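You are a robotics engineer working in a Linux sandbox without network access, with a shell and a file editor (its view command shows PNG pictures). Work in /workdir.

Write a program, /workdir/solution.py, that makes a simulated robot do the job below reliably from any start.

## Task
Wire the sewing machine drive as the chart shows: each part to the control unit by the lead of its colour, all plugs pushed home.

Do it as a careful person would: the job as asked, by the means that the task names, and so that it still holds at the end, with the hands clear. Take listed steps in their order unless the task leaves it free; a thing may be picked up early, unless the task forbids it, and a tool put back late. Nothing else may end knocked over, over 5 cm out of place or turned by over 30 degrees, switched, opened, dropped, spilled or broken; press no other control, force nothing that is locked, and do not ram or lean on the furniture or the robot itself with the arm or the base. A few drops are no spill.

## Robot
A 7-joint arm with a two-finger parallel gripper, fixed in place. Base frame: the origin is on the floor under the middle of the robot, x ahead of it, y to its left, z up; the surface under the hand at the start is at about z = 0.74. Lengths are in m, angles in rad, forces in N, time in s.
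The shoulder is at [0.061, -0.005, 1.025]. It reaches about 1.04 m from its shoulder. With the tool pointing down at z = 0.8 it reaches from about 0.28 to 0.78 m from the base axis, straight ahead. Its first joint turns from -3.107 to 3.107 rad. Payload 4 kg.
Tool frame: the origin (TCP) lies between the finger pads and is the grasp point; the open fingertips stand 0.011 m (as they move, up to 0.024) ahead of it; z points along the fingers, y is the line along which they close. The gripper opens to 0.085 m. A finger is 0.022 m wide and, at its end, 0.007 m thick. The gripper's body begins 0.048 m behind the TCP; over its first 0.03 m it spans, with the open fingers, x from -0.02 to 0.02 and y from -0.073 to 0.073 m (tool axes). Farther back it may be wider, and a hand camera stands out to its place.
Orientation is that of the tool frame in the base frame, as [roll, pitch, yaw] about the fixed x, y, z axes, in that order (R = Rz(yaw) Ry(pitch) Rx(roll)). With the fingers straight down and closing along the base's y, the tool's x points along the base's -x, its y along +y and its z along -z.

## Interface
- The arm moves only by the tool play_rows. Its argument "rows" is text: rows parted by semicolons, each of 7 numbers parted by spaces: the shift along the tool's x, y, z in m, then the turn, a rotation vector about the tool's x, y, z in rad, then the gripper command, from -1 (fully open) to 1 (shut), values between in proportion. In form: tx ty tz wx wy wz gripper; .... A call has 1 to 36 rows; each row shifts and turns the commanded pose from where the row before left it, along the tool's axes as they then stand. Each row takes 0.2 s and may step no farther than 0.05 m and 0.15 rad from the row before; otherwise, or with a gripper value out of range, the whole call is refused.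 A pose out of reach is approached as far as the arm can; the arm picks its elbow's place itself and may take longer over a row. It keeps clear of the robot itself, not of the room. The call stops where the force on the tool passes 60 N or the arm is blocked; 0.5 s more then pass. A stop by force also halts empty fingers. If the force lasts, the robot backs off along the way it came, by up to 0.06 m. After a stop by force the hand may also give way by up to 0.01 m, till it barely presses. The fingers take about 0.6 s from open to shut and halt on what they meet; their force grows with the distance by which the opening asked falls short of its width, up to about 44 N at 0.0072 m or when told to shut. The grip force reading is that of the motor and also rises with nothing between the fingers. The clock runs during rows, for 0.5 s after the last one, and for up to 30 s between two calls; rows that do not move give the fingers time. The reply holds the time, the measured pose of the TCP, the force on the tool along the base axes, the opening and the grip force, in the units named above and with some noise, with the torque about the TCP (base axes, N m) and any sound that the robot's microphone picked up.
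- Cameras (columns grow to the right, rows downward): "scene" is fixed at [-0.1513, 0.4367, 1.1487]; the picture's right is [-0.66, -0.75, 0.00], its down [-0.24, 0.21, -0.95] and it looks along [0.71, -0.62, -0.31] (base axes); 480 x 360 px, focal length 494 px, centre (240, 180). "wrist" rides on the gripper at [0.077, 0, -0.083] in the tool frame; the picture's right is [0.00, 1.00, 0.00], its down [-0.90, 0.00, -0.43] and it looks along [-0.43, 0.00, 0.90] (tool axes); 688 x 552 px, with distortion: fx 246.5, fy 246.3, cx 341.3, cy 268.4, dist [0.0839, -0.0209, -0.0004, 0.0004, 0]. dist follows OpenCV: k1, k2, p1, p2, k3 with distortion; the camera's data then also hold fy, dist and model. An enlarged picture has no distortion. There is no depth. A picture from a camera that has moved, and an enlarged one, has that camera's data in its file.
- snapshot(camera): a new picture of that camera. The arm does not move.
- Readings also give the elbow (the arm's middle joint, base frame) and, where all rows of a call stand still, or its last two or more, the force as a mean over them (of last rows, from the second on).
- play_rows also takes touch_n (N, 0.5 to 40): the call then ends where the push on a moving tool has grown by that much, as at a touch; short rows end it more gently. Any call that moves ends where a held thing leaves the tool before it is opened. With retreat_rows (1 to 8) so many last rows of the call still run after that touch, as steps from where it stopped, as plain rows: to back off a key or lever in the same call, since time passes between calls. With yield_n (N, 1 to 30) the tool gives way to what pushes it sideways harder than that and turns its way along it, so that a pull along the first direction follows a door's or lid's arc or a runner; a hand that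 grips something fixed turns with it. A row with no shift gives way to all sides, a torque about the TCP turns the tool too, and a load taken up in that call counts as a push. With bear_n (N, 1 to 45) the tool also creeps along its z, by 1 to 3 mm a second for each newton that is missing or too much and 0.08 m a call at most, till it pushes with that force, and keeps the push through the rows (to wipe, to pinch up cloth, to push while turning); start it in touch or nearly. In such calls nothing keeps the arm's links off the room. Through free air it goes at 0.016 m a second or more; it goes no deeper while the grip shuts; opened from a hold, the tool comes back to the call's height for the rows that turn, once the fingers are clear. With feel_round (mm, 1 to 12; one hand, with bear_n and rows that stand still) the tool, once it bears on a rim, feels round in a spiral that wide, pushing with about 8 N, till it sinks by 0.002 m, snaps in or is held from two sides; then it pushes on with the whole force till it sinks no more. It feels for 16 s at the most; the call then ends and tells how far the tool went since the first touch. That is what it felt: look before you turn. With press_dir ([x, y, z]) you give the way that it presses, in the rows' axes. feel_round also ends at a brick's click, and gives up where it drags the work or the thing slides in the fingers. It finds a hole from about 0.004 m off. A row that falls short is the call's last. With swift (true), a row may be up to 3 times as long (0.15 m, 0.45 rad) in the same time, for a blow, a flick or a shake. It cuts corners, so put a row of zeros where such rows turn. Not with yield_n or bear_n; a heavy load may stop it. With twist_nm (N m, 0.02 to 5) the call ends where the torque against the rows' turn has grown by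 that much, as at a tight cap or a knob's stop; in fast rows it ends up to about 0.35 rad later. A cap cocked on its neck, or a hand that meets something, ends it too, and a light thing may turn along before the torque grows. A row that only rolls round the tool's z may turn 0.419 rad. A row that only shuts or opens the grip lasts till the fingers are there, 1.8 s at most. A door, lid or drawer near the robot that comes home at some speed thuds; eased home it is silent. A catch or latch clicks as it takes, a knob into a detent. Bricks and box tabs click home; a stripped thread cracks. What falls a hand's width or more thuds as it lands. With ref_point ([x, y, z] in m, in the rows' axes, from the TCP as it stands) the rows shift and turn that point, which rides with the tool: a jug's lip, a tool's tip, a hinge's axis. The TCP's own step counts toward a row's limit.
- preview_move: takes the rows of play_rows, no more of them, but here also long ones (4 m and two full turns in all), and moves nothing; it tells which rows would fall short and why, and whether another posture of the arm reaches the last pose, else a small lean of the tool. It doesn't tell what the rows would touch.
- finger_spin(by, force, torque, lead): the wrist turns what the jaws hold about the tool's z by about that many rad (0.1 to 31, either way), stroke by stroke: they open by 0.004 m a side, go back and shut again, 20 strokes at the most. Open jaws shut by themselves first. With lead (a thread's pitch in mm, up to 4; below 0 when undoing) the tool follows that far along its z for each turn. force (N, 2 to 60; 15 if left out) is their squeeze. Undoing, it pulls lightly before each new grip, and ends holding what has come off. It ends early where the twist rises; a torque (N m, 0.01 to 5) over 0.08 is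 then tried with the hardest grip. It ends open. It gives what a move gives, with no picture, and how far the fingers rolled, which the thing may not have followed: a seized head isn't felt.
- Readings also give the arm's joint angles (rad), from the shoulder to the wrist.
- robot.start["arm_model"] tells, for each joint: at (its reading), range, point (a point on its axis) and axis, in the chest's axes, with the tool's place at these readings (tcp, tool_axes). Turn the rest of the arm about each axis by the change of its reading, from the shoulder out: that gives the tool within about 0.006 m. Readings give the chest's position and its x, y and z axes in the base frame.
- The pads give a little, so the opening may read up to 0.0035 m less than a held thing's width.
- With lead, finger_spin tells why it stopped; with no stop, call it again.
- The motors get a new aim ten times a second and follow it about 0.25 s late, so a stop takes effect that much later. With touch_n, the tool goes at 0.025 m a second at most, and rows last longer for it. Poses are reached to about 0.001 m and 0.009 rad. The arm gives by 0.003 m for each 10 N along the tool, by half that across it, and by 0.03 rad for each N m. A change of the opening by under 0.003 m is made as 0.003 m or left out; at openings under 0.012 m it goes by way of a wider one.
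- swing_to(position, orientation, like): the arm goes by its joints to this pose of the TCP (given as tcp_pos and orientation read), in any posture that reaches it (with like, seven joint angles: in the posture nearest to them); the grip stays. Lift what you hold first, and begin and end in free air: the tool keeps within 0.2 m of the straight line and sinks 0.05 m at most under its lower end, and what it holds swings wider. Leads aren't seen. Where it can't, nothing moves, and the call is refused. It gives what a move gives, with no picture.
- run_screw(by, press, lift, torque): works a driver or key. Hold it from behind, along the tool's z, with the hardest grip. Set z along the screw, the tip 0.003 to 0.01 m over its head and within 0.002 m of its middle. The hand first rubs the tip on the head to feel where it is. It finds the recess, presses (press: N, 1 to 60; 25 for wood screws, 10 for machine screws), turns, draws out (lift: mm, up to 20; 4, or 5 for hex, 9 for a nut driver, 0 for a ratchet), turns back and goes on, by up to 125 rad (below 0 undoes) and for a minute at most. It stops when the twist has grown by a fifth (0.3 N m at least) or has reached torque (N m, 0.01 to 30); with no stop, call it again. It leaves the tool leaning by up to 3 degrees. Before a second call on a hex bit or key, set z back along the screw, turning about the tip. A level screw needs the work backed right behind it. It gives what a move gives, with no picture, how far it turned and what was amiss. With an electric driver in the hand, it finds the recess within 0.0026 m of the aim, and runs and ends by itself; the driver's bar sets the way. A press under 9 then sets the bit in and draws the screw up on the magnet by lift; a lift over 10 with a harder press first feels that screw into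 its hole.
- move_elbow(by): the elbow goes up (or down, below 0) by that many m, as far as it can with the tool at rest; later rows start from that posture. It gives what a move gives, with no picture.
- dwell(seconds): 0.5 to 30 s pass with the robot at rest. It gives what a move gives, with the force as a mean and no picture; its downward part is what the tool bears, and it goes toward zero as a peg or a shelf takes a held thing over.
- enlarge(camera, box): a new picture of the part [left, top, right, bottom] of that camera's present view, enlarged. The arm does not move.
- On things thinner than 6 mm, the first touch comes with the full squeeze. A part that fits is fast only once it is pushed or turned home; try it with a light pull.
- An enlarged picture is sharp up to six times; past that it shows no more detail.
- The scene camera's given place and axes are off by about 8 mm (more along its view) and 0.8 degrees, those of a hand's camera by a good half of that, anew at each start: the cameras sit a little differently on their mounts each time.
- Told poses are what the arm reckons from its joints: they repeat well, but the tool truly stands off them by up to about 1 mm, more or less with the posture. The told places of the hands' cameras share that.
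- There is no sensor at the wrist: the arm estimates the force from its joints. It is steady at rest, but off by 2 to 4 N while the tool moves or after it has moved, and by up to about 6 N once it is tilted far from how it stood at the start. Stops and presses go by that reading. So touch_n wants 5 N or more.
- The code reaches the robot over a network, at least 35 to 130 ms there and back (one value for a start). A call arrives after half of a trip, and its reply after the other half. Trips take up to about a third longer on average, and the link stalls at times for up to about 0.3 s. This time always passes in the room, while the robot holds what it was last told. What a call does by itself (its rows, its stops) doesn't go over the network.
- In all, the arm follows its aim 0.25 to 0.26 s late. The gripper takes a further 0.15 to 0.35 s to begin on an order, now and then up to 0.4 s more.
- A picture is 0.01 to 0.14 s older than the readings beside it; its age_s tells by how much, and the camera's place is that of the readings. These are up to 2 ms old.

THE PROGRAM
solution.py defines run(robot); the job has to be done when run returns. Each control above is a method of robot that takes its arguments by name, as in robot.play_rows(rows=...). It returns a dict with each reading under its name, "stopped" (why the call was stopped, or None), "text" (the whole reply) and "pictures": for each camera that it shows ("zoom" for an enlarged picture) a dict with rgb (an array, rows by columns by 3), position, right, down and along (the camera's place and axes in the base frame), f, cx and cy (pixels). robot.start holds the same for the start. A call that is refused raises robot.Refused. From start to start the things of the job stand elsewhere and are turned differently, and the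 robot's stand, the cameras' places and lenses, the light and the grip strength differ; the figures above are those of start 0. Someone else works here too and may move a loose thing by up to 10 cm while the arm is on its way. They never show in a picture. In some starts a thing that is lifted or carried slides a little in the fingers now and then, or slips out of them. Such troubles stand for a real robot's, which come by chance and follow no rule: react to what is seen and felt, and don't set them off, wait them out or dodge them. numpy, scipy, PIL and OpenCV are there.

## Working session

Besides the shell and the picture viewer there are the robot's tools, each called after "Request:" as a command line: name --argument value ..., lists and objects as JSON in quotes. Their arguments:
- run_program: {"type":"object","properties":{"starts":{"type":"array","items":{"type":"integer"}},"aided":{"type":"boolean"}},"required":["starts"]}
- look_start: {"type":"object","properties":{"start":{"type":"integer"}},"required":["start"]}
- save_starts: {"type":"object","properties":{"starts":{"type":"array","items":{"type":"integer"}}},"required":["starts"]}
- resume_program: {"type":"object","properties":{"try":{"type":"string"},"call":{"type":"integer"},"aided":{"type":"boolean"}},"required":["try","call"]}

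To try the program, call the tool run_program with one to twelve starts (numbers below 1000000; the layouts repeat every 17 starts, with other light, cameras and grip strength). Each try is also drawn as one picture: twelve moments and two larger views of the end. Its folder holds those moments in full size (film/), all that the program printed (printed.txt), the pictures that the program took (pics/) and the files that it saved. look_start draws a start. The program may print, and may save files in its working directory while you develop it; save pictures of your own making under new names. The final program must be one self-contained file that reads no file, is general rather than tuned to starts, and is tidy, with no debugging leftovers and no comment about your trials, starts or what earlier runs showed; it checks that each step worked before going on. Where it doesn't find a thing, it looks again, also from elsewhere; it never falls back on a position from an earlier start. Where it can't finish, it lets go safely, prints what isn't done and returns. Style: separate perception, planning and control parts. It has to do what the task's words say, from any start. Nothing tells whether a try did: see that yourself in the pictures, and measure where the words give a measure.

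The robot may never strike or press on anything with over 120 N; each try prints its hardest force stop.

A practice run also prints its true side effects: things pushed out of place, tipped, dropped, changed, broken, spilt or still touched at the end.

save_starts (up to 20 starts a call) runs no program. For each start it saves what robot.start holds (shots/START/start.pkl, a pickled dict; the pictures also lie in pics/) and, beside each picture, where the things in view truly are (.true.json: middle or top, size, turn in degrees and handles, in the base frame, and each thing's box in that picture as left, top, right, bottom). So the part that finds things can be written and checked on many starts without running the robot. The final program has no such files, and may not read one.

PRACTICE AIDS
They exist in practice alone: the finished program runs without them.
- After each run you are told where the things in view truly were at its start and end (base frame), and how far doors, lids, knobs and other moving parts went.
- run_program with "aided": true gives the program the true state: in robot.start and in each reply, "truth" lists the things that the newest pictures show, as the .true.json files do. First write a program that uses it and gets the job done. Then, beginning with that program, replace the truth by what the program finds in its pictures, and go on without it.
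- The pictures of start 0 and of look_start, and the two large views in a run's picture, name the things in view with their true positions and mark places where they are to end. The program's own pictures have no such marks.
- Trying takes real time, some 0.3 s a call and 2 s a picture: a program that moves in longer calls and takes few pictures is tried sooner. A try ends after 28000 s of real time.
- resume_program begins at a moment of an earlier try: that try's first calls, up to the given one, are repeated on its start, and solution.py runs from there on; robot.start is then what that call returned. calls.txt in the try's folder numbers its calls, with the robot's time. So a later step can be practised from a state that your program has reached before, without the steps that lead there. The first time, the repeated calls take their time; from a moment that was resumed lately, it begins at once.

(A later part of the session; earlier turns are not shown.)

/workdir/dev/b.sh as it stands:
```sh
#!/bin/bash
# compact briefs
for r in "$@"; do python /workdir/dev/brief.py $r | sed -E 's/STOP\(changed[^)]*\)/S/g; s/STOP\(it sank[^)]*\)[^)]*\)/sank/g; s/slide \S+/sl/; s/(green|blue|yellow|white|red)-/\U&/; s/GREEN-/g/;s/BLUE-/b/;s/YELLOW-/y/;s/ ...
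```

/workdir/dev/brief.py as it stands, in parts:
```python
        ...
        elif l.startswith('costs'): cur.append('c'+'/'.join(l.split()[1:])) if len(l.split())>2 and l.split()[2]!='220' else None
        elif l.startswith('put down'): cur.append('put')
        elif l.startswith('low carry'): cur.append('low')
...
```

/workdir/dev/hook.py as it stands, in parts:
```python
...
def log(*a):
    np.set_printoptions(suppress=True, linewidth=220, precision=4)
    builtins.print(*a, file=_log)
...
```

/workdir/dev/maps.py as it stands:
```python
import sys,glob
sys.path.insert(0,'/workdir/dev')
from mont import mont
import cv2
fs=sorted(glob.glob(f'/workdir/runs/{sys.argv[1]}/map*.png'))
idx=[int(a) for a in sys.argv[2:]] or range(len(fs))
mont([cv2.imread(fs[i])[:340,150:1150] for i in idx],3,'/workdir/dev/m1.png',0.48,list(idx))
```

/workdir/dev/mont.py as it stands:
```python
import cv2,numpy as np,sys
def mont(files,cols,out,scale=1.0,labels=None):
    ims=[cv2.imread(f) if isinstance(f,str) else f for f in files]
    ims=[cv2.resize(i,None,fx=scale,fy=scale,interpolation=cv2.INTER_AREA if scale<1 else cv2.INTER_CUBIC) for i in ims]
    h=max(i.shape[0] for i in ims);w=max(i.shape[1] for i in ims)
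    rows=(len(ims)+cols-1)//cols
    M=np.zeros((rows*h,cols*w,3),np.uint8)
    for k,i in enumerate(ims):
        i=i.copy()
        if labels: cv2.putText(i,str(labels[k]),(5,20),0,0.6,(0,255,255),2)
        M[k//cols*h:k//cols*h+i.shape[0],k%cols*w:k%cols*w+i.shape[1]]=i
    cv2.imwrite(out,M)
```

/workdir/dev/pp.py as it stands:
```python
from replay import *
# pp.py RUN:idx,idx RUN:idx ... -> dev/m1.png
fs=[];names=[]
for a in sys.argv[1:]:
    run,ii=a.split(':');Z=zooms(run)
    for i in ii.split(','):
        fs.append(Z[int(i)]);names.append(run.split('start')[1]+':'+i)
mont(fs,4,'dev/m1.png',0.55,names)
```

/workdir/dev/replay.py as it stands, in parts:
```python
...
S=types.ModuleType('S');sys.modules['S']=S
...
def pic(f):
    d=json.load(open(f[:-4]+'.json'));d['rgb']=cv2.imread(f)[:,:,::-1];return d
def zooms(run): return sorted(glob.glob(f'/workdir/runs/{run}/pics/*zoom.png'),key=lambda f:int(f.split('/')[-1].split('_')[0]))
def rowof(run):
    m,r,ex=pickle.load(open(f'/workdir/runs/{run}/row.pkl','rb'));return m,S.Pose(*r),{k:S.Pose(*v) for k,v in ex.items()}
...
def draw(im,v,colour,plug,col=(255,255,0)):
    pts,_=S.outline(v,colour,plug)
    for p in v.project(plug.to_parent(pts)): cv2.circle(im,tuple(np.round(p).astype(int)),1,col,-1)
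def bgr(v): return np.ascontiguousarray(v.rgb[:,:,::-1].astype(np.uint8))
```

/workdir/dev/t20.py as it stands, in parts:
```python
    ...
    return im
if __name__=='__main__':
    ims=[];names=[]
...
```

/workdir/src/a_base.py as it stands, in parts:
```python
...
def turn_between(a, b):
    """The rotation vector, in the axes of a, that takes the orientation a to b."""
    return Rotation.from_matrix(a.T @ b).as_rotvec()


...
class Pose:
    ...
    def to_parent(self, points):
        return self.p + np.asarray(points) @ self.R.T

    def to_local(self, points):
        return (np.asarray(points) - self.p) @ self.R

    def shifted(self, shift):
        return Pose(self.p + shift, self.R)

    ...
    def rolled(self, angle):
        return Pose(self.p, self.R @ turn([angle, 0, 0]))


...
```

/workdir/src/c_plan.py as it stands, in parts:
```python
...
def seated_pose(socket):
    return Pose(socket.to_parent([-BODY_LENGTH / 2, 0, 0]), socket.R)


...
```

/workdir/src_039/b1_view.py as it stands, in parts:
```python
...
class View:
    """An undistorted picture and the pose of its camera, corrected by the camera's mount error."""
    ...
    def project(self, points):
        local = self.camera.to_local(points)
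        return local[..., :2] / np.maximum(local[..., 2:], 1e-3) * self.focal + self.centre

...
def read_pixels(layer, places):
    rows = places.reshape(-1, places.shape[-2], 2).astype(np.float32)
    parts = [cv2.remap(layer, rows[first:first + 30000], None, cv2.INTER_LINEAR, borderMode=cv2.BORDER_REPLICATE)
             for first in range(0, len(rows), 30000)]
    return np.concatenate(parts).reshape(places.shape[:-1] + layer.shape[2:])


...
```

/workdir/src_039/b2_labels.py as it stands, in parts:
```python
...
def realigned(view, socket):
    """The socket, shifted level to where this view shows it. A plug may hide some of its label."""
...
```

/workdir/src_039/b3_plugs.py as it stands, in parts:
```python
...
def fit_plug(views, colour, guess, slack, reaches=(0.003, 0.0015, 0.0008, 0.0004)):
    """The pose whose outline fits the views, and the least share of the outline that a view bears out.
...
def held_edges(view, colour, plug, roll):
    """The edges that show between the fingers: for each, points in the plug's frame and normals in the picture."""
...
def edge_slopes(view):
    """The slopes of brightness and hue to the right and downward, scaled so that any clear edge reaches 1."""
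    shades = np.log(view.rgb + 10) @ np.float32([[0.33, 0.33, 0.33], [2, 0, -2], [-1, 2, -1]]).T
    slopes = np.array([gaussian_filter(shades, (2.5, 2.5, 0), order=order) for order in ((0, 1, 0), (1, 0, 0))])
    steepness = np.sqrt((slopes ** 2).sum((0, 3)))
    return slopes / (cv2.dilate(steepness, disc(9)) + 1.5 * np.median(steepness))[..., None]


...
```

```bash
cd /workdir; sed -i "s/        elif l.startswith('put down')/        elif l.startswith('costs'): cur.append('c'+'\/'.join(l.split()[1:])) if len(l.split())>2 and l.split()[2]!='220' else None\n        elif l.startswith('put down')/" dev/brief.py; dev/b.sh 041_start73 041_start84 | cut -c1-3500; tail -45 runs/041_start73/log.txt | grep -v "\[pic" | cut -c1-250
```

```text
== 041_start73;m0p25 ru IND129 put;m1p30 rp c220/0 g0 feel F34s 0.2 |;m2p40 rp g0 F29s 0.2 |;m3p48 gu g53 sl low F35s 0.5 |;m4p56 gp C(0.088,0.024,h0.002) IND132 put;m5p63 gp IND113 put;m6p68 gp g0 low STOP(it sank and bears again, or is) feel F36s S UNHOOK [ 0.4 -2.1 -3.1] -0.1 |;m7p76 yu g0 F26s 0.2 |;m8p84 yp C(0.088,0.024,h0.011) IND5 put S low S;m9p91 yp C(0.116,0.024,h0.002) IND4 put;m10p98 yp g0 F28s 0.2 |;m11p106 wu c220/126 IND126 put;m12p113 wu c220/0 g0 F27s 0.5 |;m13p123 wu g0 F28s 2.3 STOP(the arm was blocked) B7.2 3.1 F49 B8.0 2.4 F49 B8.0 1.7 F51 B7.6 1.5 F49 B8.4 2.2 | POSTURE;m14p136 bp C(0.088,0.024,h0.002) IND6 put;m15p145 bp c126/0 g0 F31s 0.3 |;m16p155 bp C(0.234,0.210,h0.010) IND9 put;m17p160 bp g0 F27s -1.0 | 0.3 | 0.8 S 1.2 STOP(passed its limit at 63 N (the ) B7.6 1.3 | 0.3 | 1.7 F49 B8.0 1.4 F50 B8.4 1.3 | 2.3 F49 B6.8 1.7 F49 B8.0 1.9 F43 B8.0 1.8 F49 B8.0 1.7 F50 B8.0 1.9 | 0.7 | 0.0 | 0.5 | 0.1 | 0.1 | 0;
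== 041_start84;m0p25 rp c130/0 g0 F29s 0.2 |;m1p35 rp C(0.088,0.024,h0.002) IND18 [p38]!something is in the fingers';m2p42 rp C(0.124,0.024,h0.002) IND56 put;m3p49 rp IND188 [p50]!something is in the fingers';m4p55 rp C(0.064,0.024,h0.002) IND14 put;m5p62 rp g4 feel F26s 0.4 |;m6p70 wu c220/0 g0 F27s -0.0 |;m7p80 wu g0 F30s 0.3 |;m8p88 gu C(0.088,0.024,h0.002) IND19 put;m9p97 gp c110/90 IND110 sl put;m10p104 gp c85/60 g85 low F32s 0.4 |;m11p114 gu C(0.088,0.024,h0.014) IND28 put;m12p121 gu meas0.43 g80 put;m13p126 gu IND129 put;m14p132 gu IND133 put;m15p137 gu IND125 put;m16p142 gu IND176 put;m17p147 gu IND126 put;m18p153 gu g5 STOP(it sank and bears again, or is) feel F34 1.0? B16.1 0.9? B16.1 1.0 |;m19p163 bp g0 low F27s -0.0 |;m20p171 bu g0 sl low F33s 0.1 |;m21p179 yu C(0.088,0.024,h0.002) IND4 put;m22p188 yp g19 low [p191]held0.56,-1.0,-8 STOP(it sank and bears again, or is) feel F27s 0.9 F51 B7.9 0.7 |;m23p197 yu g9 low F29s 0.6 | 0.2 | 0.2 | 0.5 | 0.3 | 0.3 | 0.5 | 0.1 | 0.9 | 0.1 | 0.3 |;
   gap 0 0.95 [-2.1  1.5 -0.4] roll -2
       push 0.1:11 0.4:18 1.1:22 1.2:28 2.0:34 2.3:39 2.3:43 2.6:45 3.2:45 / -0.8 [1.445, 1.072, 1.14, 1.939, -1.749, 0.648, -1.616]
     behind 0.008 [ 1.  -0.3 -1.8] [-6.  2.  2.] 
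   gap 0 0.93 [-1.8  0.2  0.4] roll -0
       push 0.1:11 0.2:19 1.3:23 1.3:30 1.3:32 1.6:31 / -0.7 [1.026, 0.974, 0.935, 1.852, -1.682, 1.042, -1.599]
     behind 0.008 [ 0.8  0.8 -0.4] [-3.  3.  1.] 
   gap 0 0.91 [-1.7  0.4  0.1] roll -3
       push 0.1:9 0.1:18 0.8:22 2.5:26 2.5:31 2.8:35 2.8:35 2.8:35 / -0.2 [1.223, 0.997, 1.052, 1.724, -1.354, 0.89, -1.951]
     behind 0.0084 [ 1.   0.6 -1.3] [-5.  2.  1.] 
   gap 0 0.93 [-1.7  0.3  0.4] roll -1
   RESULT ('white', 'unit') 1.7
   gap 0 0.85 [-0.6 -0.7  0.1] roll 0
   RESULT ('yellow', 'unit') 0.6
   gap 0 0.74 [ 0.1 -0.1 -0.1] roll 2
   RESULT ('blue', 'unit') -0.1
   gap 0 0.75 [-0.5 -0.9 -0.1] roll 0
   RESULT ('green', 'unit') 0.5
   gap 0 0.79 [-0.   0.   0.1] roll 0
   RESULT ('blue', 'part') 0.0
   gap 0 0.59 [-0.2 -0.6 -0.1] roll 1
   RESULT ('green', 'part') 0.2
     stop: out of reach ; ([1.709, 1.328, 1.876, 0.955, -1.559, 1.806, -3.061], [0.2717, 0.6342, 0.9264], [3.138, 0.152, -2.346], [1.3, 1.3, 0.7], 0.0296)
     stop: out of reach ; ([1.705, 1.328, 1.899, 0.946, -1.576, 1.826, -3.058], [0.27, 0.6338, 0.9323], [3.138, 0.15, -2.337], [1.2, 0.9, -0.9], 0.0296)
   STOPPED Traceback (most recent call last):
  File "solution.py", line 1863, in run
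    wiring.run()
    ~~~~~~~~~~^^
  File "solution.py", line 1848, in run
    self.survey()  # DBG
    ~~~~~~~~~~~^^
  File "solution.py", line 1544, in survey
    self.travel(survey_viewpoint(self.row, side), 0.2)
    ~~~~~~~~~~~^^^^^^^^^^^^^^^^^^^^^^^^^^^^^^^^^^^^^^^
  File "solution.py", line 1500, in travel
    raise Setback(reason)
<run_path>.Setback: out of reach
```

```bash
cd /workdir; dev/b.sh 041_start77 041_start89 | cut -c1-6000
```

```text
== 041_start77;m0p25 bu g0 F39s 0.2 |;m1p33 bp g0 F31s 0.1 |;m2p41 rp c220/0 g0 F27s 0.4 |;m3p51 rp unseen C(0.088,0.024,h0.016) IND22 put S low S;m4p57 rp unseen C(0.116,0.024,h0.002) IND6 put;m5p63 rp g0 feel F15s -0.2 |;m6p71 wu c220/0 g0 low F28s 0.4 |;m7p81 wu C(0.090,0.026,h0.006) IND118 put S low S S UNHOOK [ 6.7 2.3 -3.4];m8p86 wu unseen C(0.116,0.024,h0.028) IND238 put S low S;m9p92 wu IND147 put;m10p98 wu g114 [p99]!the fingers closed to 0.0 mm;m11p103 wu g5 [p104]!something is in the fingers';m12p108 wu g1 S low [p111]held0.15,-2.6,11 [p111]!the plug isn't in the finger put;m13p115 wu g111 STOP(it sank and bears again, or is) feel F32s 0.2 |;m14p123 gu g32 low feel F15s 1.6 F50 B7.8 -0.0 |;m15p132 gp C(0.090,0.030,h0.002) IND56 put;m16p137 gp C(0.116,0.024,h0.002) IND70 put;m17p144 gp IND110 put;m18p150 gp g0 low feel F34s 0.0 |;m19p158 yu IND136 put;m20p163 yp g0 F29s 0.6 |;m21p171 yu g117 put S low;m22p176 yu g91 sl low [p179]held0.33,1.4,-3 STOP(it sank and bears again, or is) feel F0 7.0? | [p180]!the plug isn't in its socket POSTURE;m23p184 yu C(0.090,0.030,h0.034) IND113 put S low S;m24p189 yu meas0.44 [p192]!no way to grip the cable;m25p196 yu [p197]!no way to grip the cable;m26p202 yu [p205]!no way to grip the cable;m27p209 yu C(0.090,0.030,h0.034) IND145 put S low S;m28p214 yu unseen C(0.114,0.026,h0.011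) IND92 put;m29p220 yu g57 F29s 0.4 | 1.3 STOP(the arm was blocked) B7.0 1.5 F31 B8.1 1.2 F37 B8.5 1.4 | 0.5 | 7.0? | [p230]!the plug isn't in its socket;m30p234 yp C(0.088,0.024,h0.002) IND38 put S low S S UNHOOK [ 1.3 3.6 -4. ];m31p241 yp meas0.32 C(0.140,0.024,h0.002) IND12 put S low;m32p248 yp C(0.140,0.024,h0.002) IND100 put S low S;m33p256 yp C(0.094,0.026,h0.003) IND7 put S low;m34p261 yp C(0.090,0.026,h0.002) IND21 put S low S;m35p266 yp C(0.114,0.026,h0.002) IND9 put S low;m36p271 yp C(0.142,0.026,h0.002) IND4 put S low S;m37p277 yp meas0.11 C(0.064,0.024,h0.047) IND67 put S low S;m38p284 yp C(0.254,0.254,h0.002) IND99 put;m39p289 yp unseen C(0.116,0.024,h0.016) IND6 put S low S;m40p295 yp C(0.274,0.274,h0.002) IND80 put;m41p301 yp unseen C(0.266,0.266,h0.017) IND49 put S low;m42p307 yp meas0.28 [p310]!no way to grip the cable;m43p314 yp [p317]!no way to grip the cable;m44p321 yp C(0.048,0.024,h0.043) IND268 put S low S;m45p329 yp unseen C(0.104,0.024,h0.036) IND161 put;m46p335 yp g0 F31s 0.3 | 1.0 | 0.5 | 0.4 | 3.1 S 3.2 S 3.2 F24 B7.8 2.6 F49 B8.5 2.1 F40 B8.1 1.6 | 1.2 STOP(passed its limit at 62 N (the ) B7.0 1.4 F49 B8.5 1.4 | 7.0? | [p352]!the plug isn't in its socket;m47p356 yu meas0.47 C(0.088,0.024,h0.002) IND9 put S low S;m48p363 yu C(0.114,0.026,h0.002) IND4 put S low S S UNHOOK [ 9.52 1. -7.48] S UNHOOK [ 5.8 1.1 -5.4] S UNHOOK [ 3.8 0.1 -3.5];m49p368 yu meas0.47 C(0.140,0.024,h0.002) IND29 put S low S;m50p376 yu C(0.066,0.026,h0.002) IND6 put S low S;m51p381 yu C(0.090,0.026,h0.002) IND12 put S low S;m52p386 yu C(0.114,0.026,h0.002) IND4 put S low S;m53p391 yu C(0.140,0.024,h0.002) IND9 put S low S;m54p399 yu C(0.066,0.026,h0.002) IND4 put S low S;m55p404 yu C(0.090,0.026,h0.002) IND13 put S low S;m56p409 yu C(0.114,0.026,h0.002) IND11 put S low STOP(the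 arm was blocked) [p410]!the arm was blocked;m57p414 yu meas0.39 C(0.140,0.024,h0.002) IND92 put S low S;m58p422 yu C(0.066,0.026,h0.019) IND22 put;m59p427 yu unseen C(0.088,0.024,h0.010) IND52 put;m60p433 yu C(0.114,0.026,h0.013) IND56 put S low;m61p438 yu IND153 put S low;m62p444 yu IND133 put S low;m63p449 yu C(0.090,0.046,h0.013) IND29 put S low S;m64p454 yu meas0.47 IND157 sl put S low S;m65p459 yu C(0.142,0.054,h0.031) IND80 put S low STOP(the arm was blocked) [p460]!the arm was blocked S UNHOOK [ 0.6 -0.9 -1. ];
== 041_start89;m0p25 wu c129/1 g1 F27s 0.5 |;m1p35 wu g0 feel F32s 0.2 |;m2p43 gu C(0.088,0.024,h0.002) IND59 put;m3p52 gp c128/50 g50 [p57]held0.53,4.6,-13 [p57]!the plug isn't in the finger put;m4p61 gp meas0.48 c220/31 g31 [p66]held0.58,5.0,-9 [p66]!the plug isn't in the finger put;m5p71 gp c220/28 g28 [p76]held0.59,5.8,-10 [p76]!the plug isn't in the finger put;m6p80 bp g1 F30s 0.1 |;m7p88 bu g0 F28s 0.0 |;m8p96 rp c99/119 g99 [p99]!something is in the fingers';m9p103 gp g28 low [p106]held0.57,4.4,-11 [p106]!the plug isn't in the finger put;m10p110 rp c104/120 g104 [p113]!something is in the fingers';m11p117 ru c118/81 g81 low F27s 0.1 |;m12p127 ru g109 low [p130]held0.50,5.2,-8 [p130]!the plug isn't in the finger put;m13p134 ru g2 low feel F32s 0.7 |;m14p142 yp g40 low F29s 0.5 |;m15p150 yu g5 sl F32s 0.5 |;m16p158 gp g58 sl low S [p159]!changed by as much as was as put S low S S UNHOOK [ 6.4 -3.4 -0.7];m17p163 gp g93 low [p166]held0.51,5.9,-13 [p166]!the plug isn't in the finger put;m18p171 gu c135/22 g22 low [p176]held0.60,5.2,-10 [p176]!the plug isn't in the finger put;m19p180 gp g54 low [p183]held0.49,4.8,-12 [p183]!the plug isn't in the finger put;m20p187 gp g26 low [p190]held0.59,5.8,-10 [p190]!the plug isn't in the finger put;m21p194 gp g50 low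 [p197]held0.53,4.0,-13 [p197]!the plug isn't in the finger put;m22p202 gu c135/23 g23 low [p207]held0.57,5.5,-10 [p207]!the plug isn't in the finger put;m23p211 gp g48 low [p214]held0.59,3.8,-6 F35s 0.2 |;m24p219 gu C(0.090,0.030,h0.010) IND13 put;m25p224 gu g9 low F28s 0.4 | 0.6 | 0.1 | 0.4 | 0.5 | 1.5 F50 B7.7 0.2 | 0.4 | 0.0 | 0.5 | 0.3 | 0.1 |;
```

```bash
cd /workdir; awk '/STEP \(.green., .unit.\)/{n++} n>=9' runs/041_start84/log.txt | head -40 | cut -c1-200 | grep -v order; grep -n "RESULT ('green', 'unit')" -B3 runs/041_start84/log.txt | tail -4;  grep -n "RESULT ('white', 'unit')" -B12 runs/041_start73/log.txt | grep pic
```

```text
STEP ('green', 'unit')
      [pic 153]
      [pic 154]
   measure green [0.77 0.77 0.69 0.69 0.68 0.7  0.7  0.7 ] [0.3846 0.4008 0.7445] [  -0.    -1.  -179.9]
   costs 5
   grasp cost 5 direct True open 26 tilt [  0. -16.   0.] down [ 0. -1. -0.] [-0.7  0.1  0.3]
   width 16.1
      [pic 155]
      [pic 156]
   held 0.49 slide 1.6 side -0.2 pitch 2 roll 0 | -0.00116 0.0 0.0243 -0.0 -2.8775 -0.0
     stop: stopped in row 6: the force on the tool changed by as much as was aske ; 
     touch [-10.3  -0.4   0.5] [-0.  0.  1.] 
     stop: stopped in row 3: it sank and bears again, or is held from two sides;  ; ([0.649, 0.913, -0.572, 1.426, -2.445, -0.799, -0.667], [0.4193, 0.4951, 0.8049], [3.138, 0.201, -2.354], [0.5, -1.2
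     feel [-4.5 -0.4  3.4] [-7. -1.  1.] 
       push 0.1:8 0.3:14 0.2:23 0.5:29 2.8:32 3.0:33 3.3:34 / -0.9 [0.651, 0.93, -0.579, 1.396, -2.449, -0.826, -0.654]
     pushed [-1.4 -0.   2.3] [ 0. -0. -1.] 
      [pic 157]
   gap 0 0.38 [-1.   0.2  0.1] roll 1
     behind 0.0161 [ 0.2 -0.4 -0.4] [-0.  1. -0.] 
      [pic 158]
   gap 0 0.39 [-0.9 -0.1  0.1] roll 1
     behind 0.0161 [-0.2 -0.6  0.4] [0. 0. 0.] 
      [pic 159]
   gap 0 0.52 [-1.  -0.2 -0. ] roll 1
   RESULT ('green', 'unit') 1.0
      [pic 160]
      [pic 161]
      [pic 162]
survey t=1290 b[(-256,-131,122),(-142,-108,93)] y[(-164,-18,-94),(-209,-13,-101)] [-0.155, 0.841, -0.993, 1.065, -2.466, -1.539, 0.12]
   map 19
STEP ('blue', 'part')
      [pic 163]
      [pic 164]
   measure blue [0.95 0.95] [0.4074 0.1797 0.7444] [ -0.6  -2.2 167.5]
   costs 0 220
   grasp cost 0 direct True open 23 tilt [ -0. -17.  -0.] down [-0. -0.  1.] [-0.3  0.6 -0.2]
   width 12.7
   low carry
      [pic 165]
532-   RESULT ('blue', 'unit') 0.1
533-      [pic 209]
534-   gap 0 0.53 [-0.9 -0.4  0. ] roll 1
535:   RESULT ('green', 'unit') 0.9
332-      [pic 130]
336-      [pic 131]
340-      [pic 132]
465-      [pic 176]
469-      [pic 177]
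473-      [pic 178]
515-      [pic 191]
519-      [pic 192]
523-      [pic 193]
```

```bash
cd /workdir; cat dev/replay.py | head -40; python dev/pp.py 041_start84:155,156,157,209 041_start73:126,127,132,193
```

```text
import sys,glob,json,pickle,cv2,numpy as np,types
sys.path.insert(0,'/workdir/dev')
from mont import mont
np.set_printoptions(suppress=True,linewidth=220,precision=4)
S=types.ModuleType('S');sys.modules['S']=S
exec(compile(''.join(open(f).read() for f in sorted(glob.glob('/workdir/src/[a-z]*.py'))),'S','exec'),S.__dict__)
def pic(f):
    d=json.load(open(f[:-4]+'.json'));d['rgb']=cv2.imread(f)[:,:,::-1];return d
def zooms(run): return sorted(glob.glob(f'/workdir/runs/{run}/pics/*zoom.png'),key=lambda f:int(f.split('/')[-1].split('_')[0]))
def rowof(run):
    m,r,ex=pickle.load(open(f'/workdir/runs/{run}/row.pkl','rb'));return m,S.Pose(*r),{k:S.Pose(*v) for k,v in ex.items()}
def truth(st):
    T={}
    for c in('wrist','scene'):
        for t in json.load(open(f'/workdir/shots/{st}/pics/000_{c}.true.json'))['things']:
            if 'plug' in t['name']: T[(t['name'].split()[0],tuple(t['centre']))]=t['yaw']+90
    return T
def draw(im,v,colour,plug,col=(255,255,0)):
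    pts,_=S.outline(v,colour,plug)
    for p in v.project(plug.to_parent(pts)): cv2.circle(im,tuple(np.round(p).astype(int)),1,col,-1)
def bgr(v): return np.ascontiguousarray(v.rgb[:,:,::-1].astype(np.uint8))
```

View /workdir/dev/m1.png

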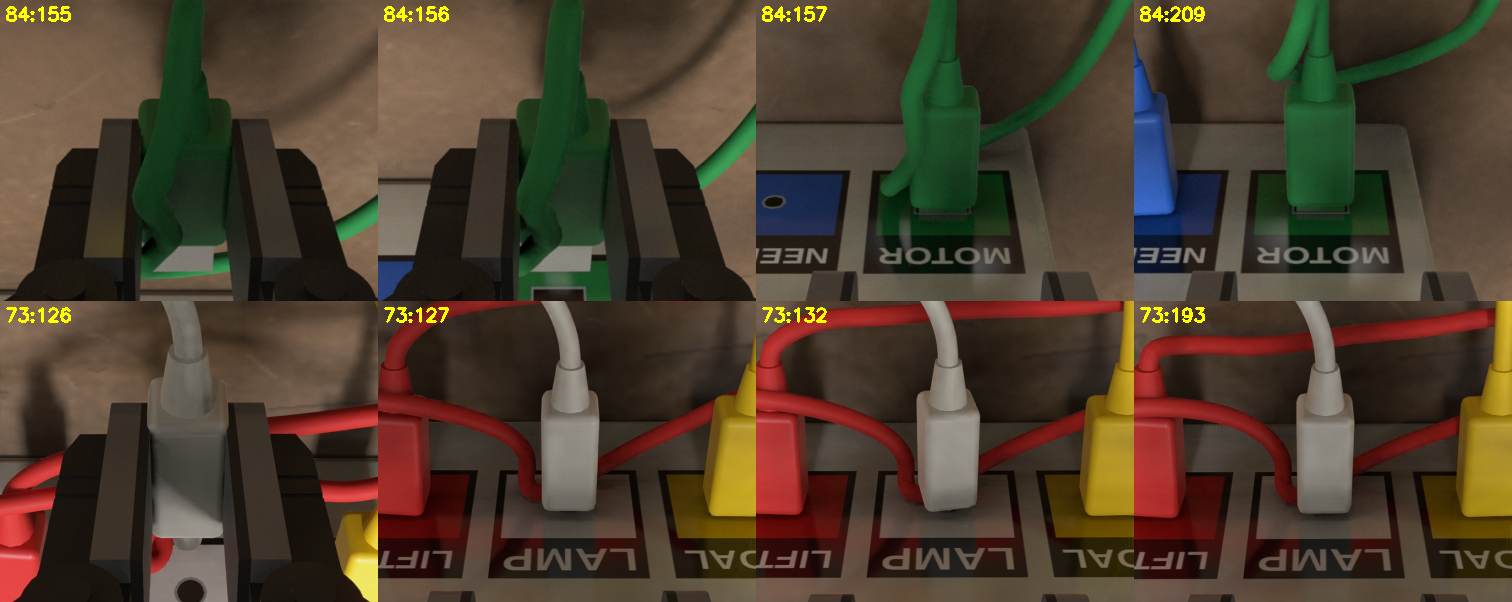

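```bash
cd /workdir; python dev/maps.py 041_start77 2 3 6 7 9 13 14 18 19 20 21 22 23 27 29 30 31 38
```

```text
(no output)
```

View /workdir/dev/m1.png

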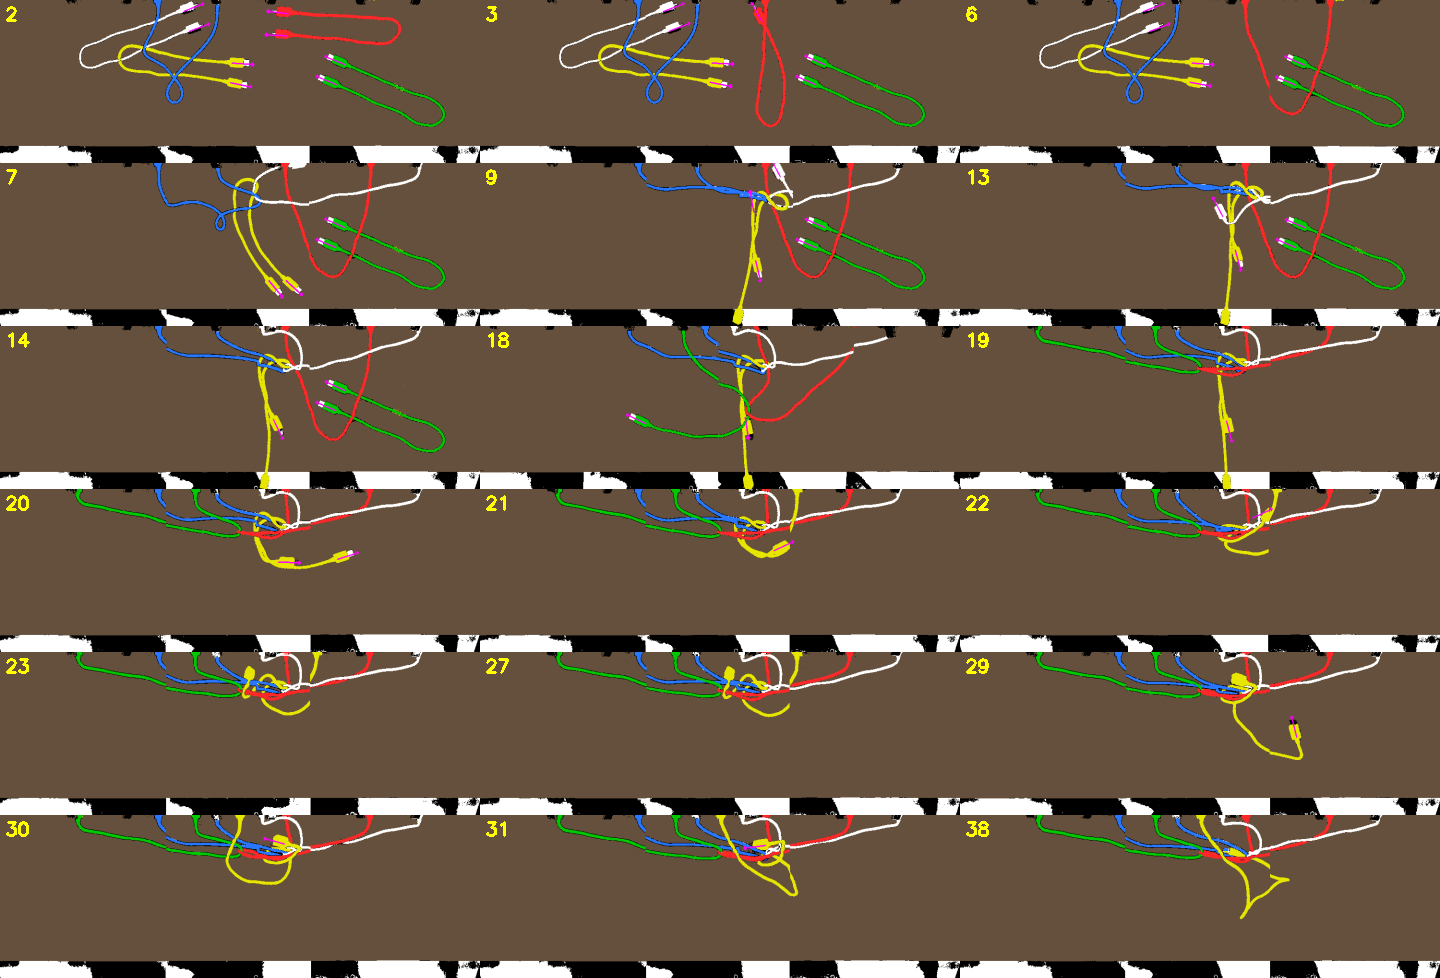

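```bash
cd /workdir/dev; cat > t40.py <<'EOF'
from replay import *
S.log=print
run='041_start84'; m,row,soc=rowof(run); Z=zooms(run); ims=[]
for i in (157,159,209):
    v=S.View(pic(Z[i]),m); s=soc[('green','unit')]
    r=S.realigned(v,s); print('realign',(s.to_local(r.p)*1000).round(2))
    home=S.seated_pose(r); im=bgr(v)
    for out in (0,0.0025,0.005,0.01):
        p,sup=S.fit_plug([v],'green',home.shifted(-out*home.R[:,0]),[0.01,0.0004,0.0002,0.02,0.01,0.03])
        print(i,out,round(sup,2),(home.to_local(p.p)*1000).round(1),np.degrees(S.turn_between(home.R,p.R)).round(1))
        if out==0: draw(im,v,'green',p)
        if out==0.005: draw(im,v,'green',p,(255,0,255))
    ims.append(im)
cv2.imwrite('m1.png',np.hstack([im[:,150:550] for im in ims]))
EOF
python t40.py; sed -n '/^def measure_plug/,/^def measure_gap/p' ../src/b3_plugs.py
```

```text
realign [-0.41  0.34  0.  ]
157 0 0.38 [-1.   0.2  0.1] [ 0.8 -0.4 -0.2]
157 0.0025 0.38 [-1.   0.2  0.1] [ 0.3 -0.5 -0.3]
157 0.005 0.38 [-1.   0.2  0.1] [ 0.4 -0.5 -0.2]
157 0.01 0.21 [-11.4  -0.2   0. ] [-0.2 -0.1  2.6]
realign [-0.23  0.18  0.  ]
159 0 0.52 [-1.  -0.2 -0. ] [ 1.4 -0.6 -0.3]
159 0.0025 0.51 [-1.  -0.2 -0. ] [ 1.4 -0.6 -0.3]
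159 0.005 0.52 [-1.  -0.2 -0. ] [ 1.4 -0.6 -0.2]
159 0.01 0.4 [-11.8  -0.5  -0.2] [-1.8  0.3  1.2]
realign [-0.24  0.35  0.  ]
209 0 0.53 [-0.9 -0.4  0. ] [ 1.1 -0.6  0.4]
209 0.0025 0.58 [-2.8 -0.3  0.1] [ 0.3 -0.2  1.4]
209 0.005 0.51 [-0.9 -0.4  0. ] [ 0.8 -0.6  0.4]
209 0.01 0.47 [-5.5 -0.6 -0.1] [-2.5  0.2  1.8]
def measure_plug(views, colour, guess, seated):
    """The full pose of a lying plug from two close views, or None if they don't agree on it."""
    starts = [guess.p]
    other = plug_near(views[1], colour, guess, seated)
    if other is not None:
        starts.append(crossing_point(views, [guess.p, other.p]))
    fits = []
    for roll in np.radians([0, 90, 45, -45] if colour in FLAT_TIPPED else [0, 45]):
        if all(support < 0.85 for _, support in fits):
            fits += [fit_plug(views, colour, Pose(start, guess.R).rolled(roll), [0.01, 0.01, 0.004, 0.2, 0.15, 0.2])
                     for start in starts]
    plug, support = max(fits, key=lambda fit: fit[1])
    log("   measure", colour, np.array([fit[1] for fit in fits]).round(2), plug.p, np.degrees(Rotation.from_matrix(plug.R).as_euler("xyz")).round(1))
    return plug if support > 0.35 else None


def held_edges(view, colour, plug, roll):
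    """The edges that show between the fingers: for each, points in the plug's frame and normals in the picture."""
    rolling = turn([roll, 0, 0])
    points, normals = outline(view, colour, plug.rolled(roll))
    points = points @ rolling.T
    on_cone = points[:, 0] < -BODY_LENGTH / 2 - 0.001
    left = points[:, 1] > 0
    front, back = normals[:, 1] > 0.5, (normals[:, 1] < -0.5) & ~on_cone
    flanks = on_cone & (np.abs(normals[:, 1]) < 0.5)
    edges = [(points[part], normals[part]) for kind in (front, back, flanks) for part in (kind & left, kind & ~left)]
    angles = np.radians(np.linspace(35, 145, 10))
    arc = np.stack([np.zeros(10), np.cos(angles), np.sin(angles)], 1)
    ridge = np.linspace([0.0006, 0.004, BODY_HEIGHT / 2 - 0.0006], [0.0006, -0.004, BODY_HEIGHT / 2 - 0.0006], 10)
    for line in (arc * CONE_RADII[0], arc * CONE_RADII[1] - [CONE_LENGTH + 0.0007, 0, 0], ridge @ rolling.T):
        line = line - [BODY_LENGTH / 2, 0, 0]
        along = np.gradient(view.project(plug.to_parent(line)), axis=0)
        edges.append((line, along[:, ::-1] * [1, -1] / np.linalg.norm(along, axis=1, keepdims=True)))
    return [(points, normals) for points, normals in edges if len(points)]


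def edge_slopes(view):
    """The slopes of brightness and hue to the right and downward, scaled so that any clear edge reaches 1."""
    shades = np.log(view.rgb + 10) @ np.float32([[0.33, 0.33, 0.33], [2, 0, -2], [-1, 2, -1]]).T
    slopes = np.array([gaussian_filter(shades, (2.5, 2.5, 0), order=order) for order in ((0, 1, 0), (1, 0, 0))])
    steepness = np.sqrt((slopes ** 2).sum((0, 3)))
    return slopes / (cv2.dilate(steepness, disc(9)) + 1.5 * np.median(steepness))[..., None]


def measure_held_plug(looks, colour, expected, roll):
    """The pose of the plug in the tool's frame, or None if it is gone or has shifted too far.

    Each look is a view and the tool's pose in it; edges of the background don't recur in the next.
    The pads leave the plug free only to slide and pitch, and its distance from the camera doesn't show.
    """
    sight = expected.to_local(CAMERA_PLACE)
    x, _, z = sight / np.linalg.norm(sight)
    slides, sides, pitches = (grid.ravel() for grid in np.meshgrid(
        np.arange(-60, 61) * 0.00012, np.arange(-2, 3) * 0.00025, np.radians(np.arange(-30, 31))))
    shifts = np.stack([z * slides, sides, -x * slides], 1)
    turns = Rotation.from_rotvec(pitches[:, None] * [0, 1, 0]).as_matrix()
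    scores = []
    for view, tool in looks:
        guess, slopes = tool @ expected, edge_slopes(view)
        for points, normals in held_edges(view, colour, guess, roll):
            pixels = view.project(guess.to_parent(np.einsum("nij,pj->npi", turns, points) + shifts[:, None]))
            across = sum(read_pixels(slope, pixels) * part[:, None] for slope, part in zip(slopes, normals.T))
            scores.append(np.linalg.norm(across.mean(1), axis=1))
    score = np.mean(scores, 0) - 10 * np.abs(slides) - 0.15 * np.abs(pitches)
    best = score.argmax()
    log("   held %.2f" % score[best], "slide %.1f side %.1f pitch %.0f" % (slides[best] * 1000, sides[best] * 1000, np.degrees(pitches[best])), "roll %.0f" % np.degrees(roll), "|", *expected.p.round(5), *Rotation.from_matrix(expected.R).as_rotvec().round(4))
    steady = abs(slides[best]) < 0.004 and abs(pitches[best]) < 0.2
    return expected @ Pose(shifts[best], turns[best]) if steady and score[best] > 0.3 else None


def measure_gap(view, colour, socket):
```

View /workdir/dev/m1.png

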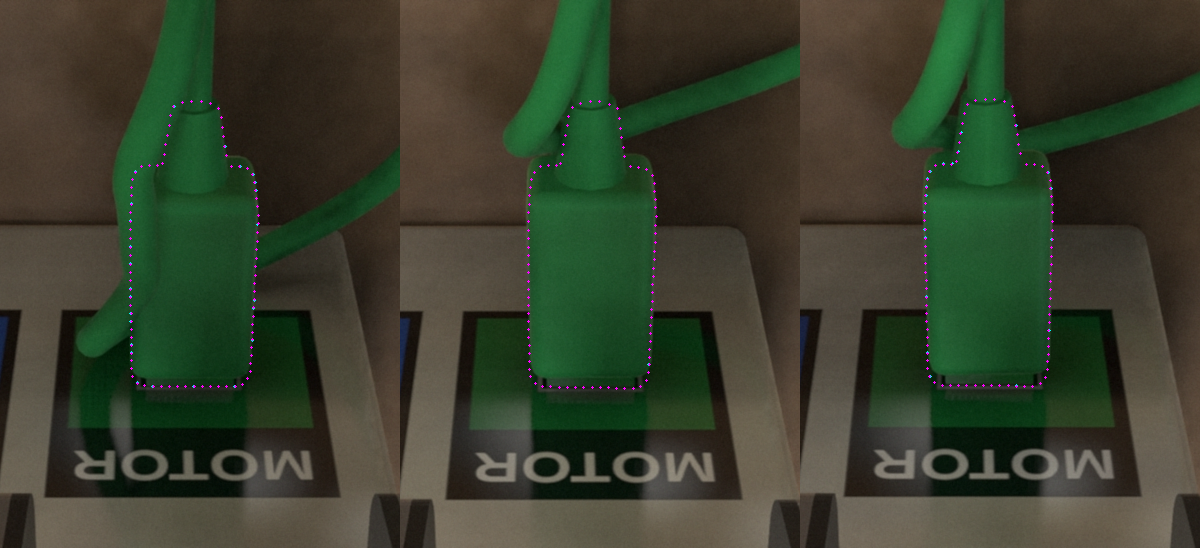

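```bash
cd /workdir; awk '/STEP \(.green., .part.\)/{f=1} f' runs/041_start89/log.txt | grep "measure green\|grasp\|width\|held" | head -16 | cut -c1-170; python dev/pp.py 041_start89:54,55,56,57,74,75,76,214
```

```text
   measure green [0.96 0.96] [0.4199 0.1358 0.7444] [  -0.7   -0.  -124.4]
   measure green [0.91 0.92] [0.4082 0.37   0.7475] [19.8 -0.1 23.9]
   grasp cost 50 direct True open 23 tilt [ 11. -15.  -0.] down [-2. -0.  2.] [ 0.1 -0.1  0.4]
   width 16.1
   held 0.53 slide 4.6 side -0.2 pitch -13 roll 0 | -0.00167 -0.0 0.0248 -0.0 -2.8834 -0.0
   measure green [0.22 0.2  0.46 0.31 0.48 0.48 0.34 0.23] [0.5221 0.2107 0.7481] [ 79.8  10.8 -50.7]
   measure green [0.94 0.94] [0.2839 0.5197 0.7443] [-0.3 -1.4 16.6]
   grasp cost 31 direct True open 22 tilt [  0. -16.   0.] down [ 0. -2.  5.] [-0.4  0.1  2.7]
   width 16.1
   held 0.58 slide 5.0 side 0.0 pitch -9 roll 0 | -0.00063 0.0 0.02704 -0.0 -2.8704 -0.0
   measure green [0.19 0.16 0.51 0.3  0.5  0.45 0.27 0.23] [0.5226 0.2106 0.7486] [ 82.1  13.  -50.5]
   measure green [0.94 0.94] [0.281  0.5187 0.7441] [-0.3 -1.  19.3]
   grasp cost 28 direct True open 22 tilt [ -0. -16.  -0.] down [-0. -2.  5.] [-0.2  0.4  2.8]
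   width 16.1
   held 0.59 slide 5.8 side -0.2 pitch -10 roll 0 | -0.00097 0.0 0.02723 -0.0 -2.8766 -0.0
   grasp cost 1 direct True open 23 tilt [ -0. -17.  -0.] down [-0.  0.  0.] [-0.3 -0.8 -0.1]
```

View /workdir/dev/m1.png

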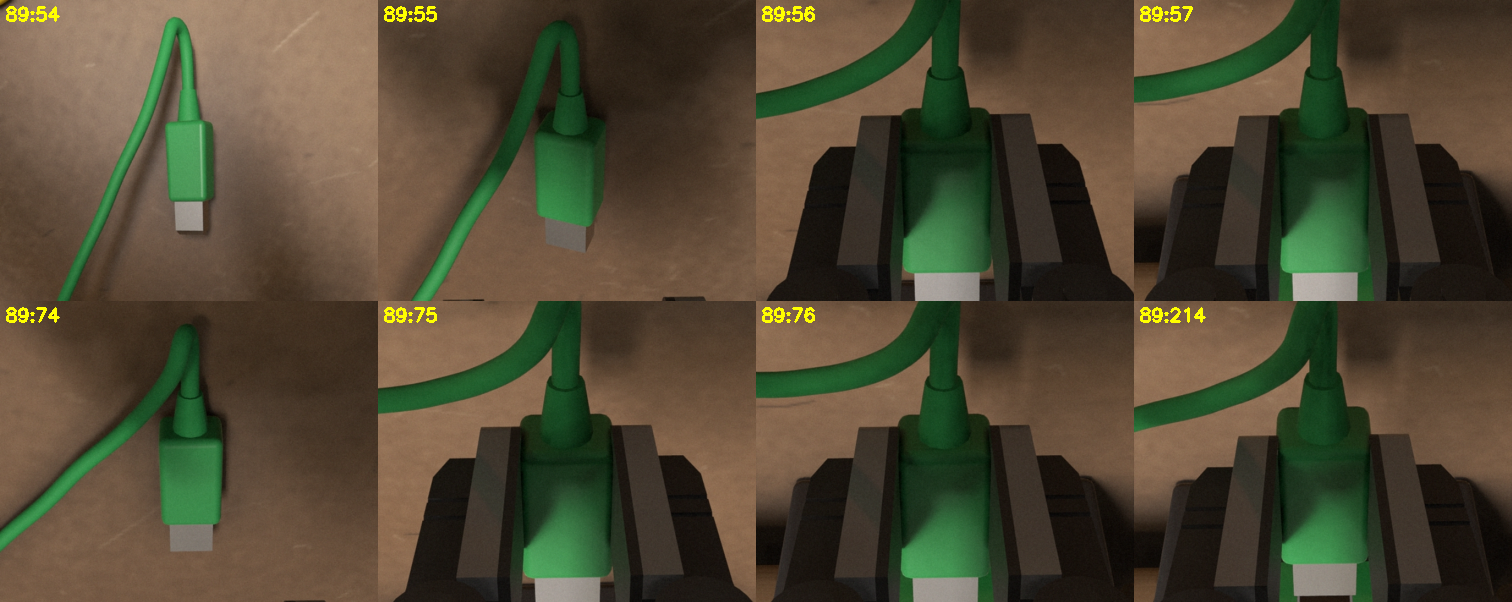

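```bash
cd /workdir/dev; cat > gapset.py <<'EOF'
from replay import *
import re
def gapset(*prefixes):
    for run in sorted(r.split('/')[-1] for p in prefixes for r in glob.glob('/workdir/runs/%s*'%p)):
        pend=[];n=0
        for l in open(f'/workdir/runs/{run}/log.txt'):
            m=re.match(r'\s*\[pic (\d+)',l)
            if m: n=int(m.group(1))
            m=re.match(r'\s*gap 0 ([\d.]+) \[ *(\S+)',l)
            if m: pend.append((n,float(m.group(1)),-float(m.group(2))))
            m=re.match(r"\s*RESULT \('(\w+)', '(\w+)'\)",l)
            if m:
                for p in pend: yield (run,m.groups(),*p)
                pend=[]
            if 'SETBACK' in l: pend=[]
EOF
cat > t41.py <<'EOF'
from gapset import *
from multiprocessing import Pool
from scipy.spatial.transform import Rotation
S.log=lambda *a:None
cv2.setNumThreads(1)
def edge_score(view,colour,guess,roll,shifts,turns,slopes):
    sc=[]
    for points,normals in S.held_edges(view,colour,guess,roll):
        px=view.project(guess.to_parent(np.einsum("nij,pj->npi",turns,points)+shifts[:,None]))
        across=sum(S.read_pixels(s,px)*part[:,None] for s,part in zip(slopes,normals.T))
        sc.append(np.linalg.norm(across.mean(1),axis=1))
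    return np.mean(sc,0)
def new(view,colour,socket):
    home=S.seated_pose(S.realigned(view,socket))
    rolls,play=([0],0.02) if colour in S.FLAT_TIPPED else (np.radians([0,-30,30]),0.15)
    slack=[0.01,0.0004,0.0002,play,0.01,0.03]
    fits=[S.fit_plug([view],colour,home.rolled(r).shifted(-out*home.R[:,0]),slack) for out in (0,0.005,0.01) for r in rolls]
    plug,sup=max(fits,key=lambda f:f[1])
    old=-home.to_local(plug.p)[0]
    gaps=np.arange(-10,140)*0.0001
    sc=edge_score(view,colour,plug.rolled(-plug.roll),plug.roll,(old-gaps)[:,None]*[1,0,0],np.tile(np.eye(3),(len(gaps),1,1)),S.edge_slopes(view))
    b=sc.argmax(); far=np.abs(gaps-gaps[b])>0.0012
    return old*1000,sup,gaps[b]*1000,sc[b],sc[far].max()
def job(a):
    run,key,n,sup,gap=a
    m,row,soc=rowof(run)
    return (run,key,n,*new(S.View(pic(zooms(run)[n]),m),key[0],soc[key]))
if __name__=='__main__':
    R=Pool(2).map(job,list(gapset('035','039','041')),8)
    pickle.dump(R,open('gaps.pkl','wb')); print(len(R))
    for c in S.COLOURS:
        d=np.array([r[3:] for r in R if r[1][0]==c and r[3]<2 and r[5]<2]); print(c,len(d),'diff',np.percentile(d[:,2]-d[:,0],[2,10,50,90,98]).round(2),'score',np.percentile(d[:,3],[0,5,50]).round(2),'margin',np.percentile(d[:,3]-d[:,4],[0,5,50]).round(2))
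    for r in R:
        if abs(r[5]-r[3])>0.7 or r[3]>2.4 or r[4]<0.42: print(r[0][4:],*r[1],r[2],np.round(r[3:],2))
EOF
export OMP_NUM_THREADS=1 OPENBLAS_NUM_THREADS=1; time python t41.py
```

```text
678
green 117 diff [-0.15 -0.06  0.01  0.08  0.1 ] score [0.67 0.71 0.77] margin [0.2  0.22 0.3 ]
blue 114 diff [-0.23 -0.14 -0.03  0.07  0.1 ] score [0.65 0.68 0.73] margin [0.13 0.19 0.3 ]
yellow 121 diff [-0.64 -0.51  0.17  0.26  0.3 ] score [0.49 0.65 0.7 ] margin [0.04 0.06 0.13]
white 161 diff [-0.14 -0.07  0.04  0.1   0.18] score [0.56 0.59 0.7 ] margin [0.17 0.22 0.28]
red 132 diff [-0.58 -0.45 -0.02  0.08  0.12] score [0.56 0.64 0.71] margin [0.1  0.14 0.25]
start56 red unit 120 [ 0.14  0.6  -0.6   0.67  0.57]
start60 white part 149 [3.32 0.94 3.4  0.72 0.43]
start60 white part 150 [2.99 0.94 3.1  0.76 0.42]
start60 white unit 155 [ 6.43  0.06 13.5   0.29  0.25]
start65 red unit 37 [3.58 0.69 3.5  0.62 0.41]
start62 green unit 91 [7.31 0.74 7.2  0.7  0.4 ]
start67 white unit 91 [5.91 0.93 5.9  0.63 0.3 ]
start71 red unit 81 [3.88 0.7  3.7  0.6  0.38]
start73 white unit 128 [3.09 0.94 3.   0.68 0.37]
start73 blue part 164 [-0.99  0.61  0.4   0.71  0.58]
start77 yellow unit 180 [ 7.    0.12 11.9   0.37  0.32]
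start77 yellow part 230 [7.01 0.12 0.1  0.37 0.34]
start77 red unit 343 [3.09 0.72 3.2  0.57 0.42]
start77 red unit 344 [3.16 0.7  3.   0.59 0.44]
start77 red unit 345 [3.2  0.7  2.9  0.59 0.42]
start77 red unit 346 [2.64 0.7  2.5  0.61 0.44]
start77 yellow unit 352 [ 7.01  0.12 11.9   0.39  0.34]
start78 yellow part 194 [3.   0.68 3.   0.61 0.48]
start78 yellow part 195 [2.99 0.69 3.   0.6  0.47]
start81 green part 37 [5.49 0.82 5.5  0.8  0.44]
start82 white unit 73 [5.04 0.82 5.2  0.66 0.3 ]
start84 green unit 157 [1.   0.38 2.1  0.49 0.41]
start84 green unit 158 [0.94 0.39 2.4  0.45 0.43]
start84 green unit 159 [0.99 0.52 2.5  0.46 0.4 ]
start84 green unit 209 [0.91 0.53 2.8  0.47 0.4 ]
start86 blue unit 131 [4.93 0.74 4.9  0.69 0.36]
start86 blue unit 132 [4.74 0.77 4.8  0.69 0.4 ]
real	1m57.168s
user	3m42.602s
sys	0m5.885s
```

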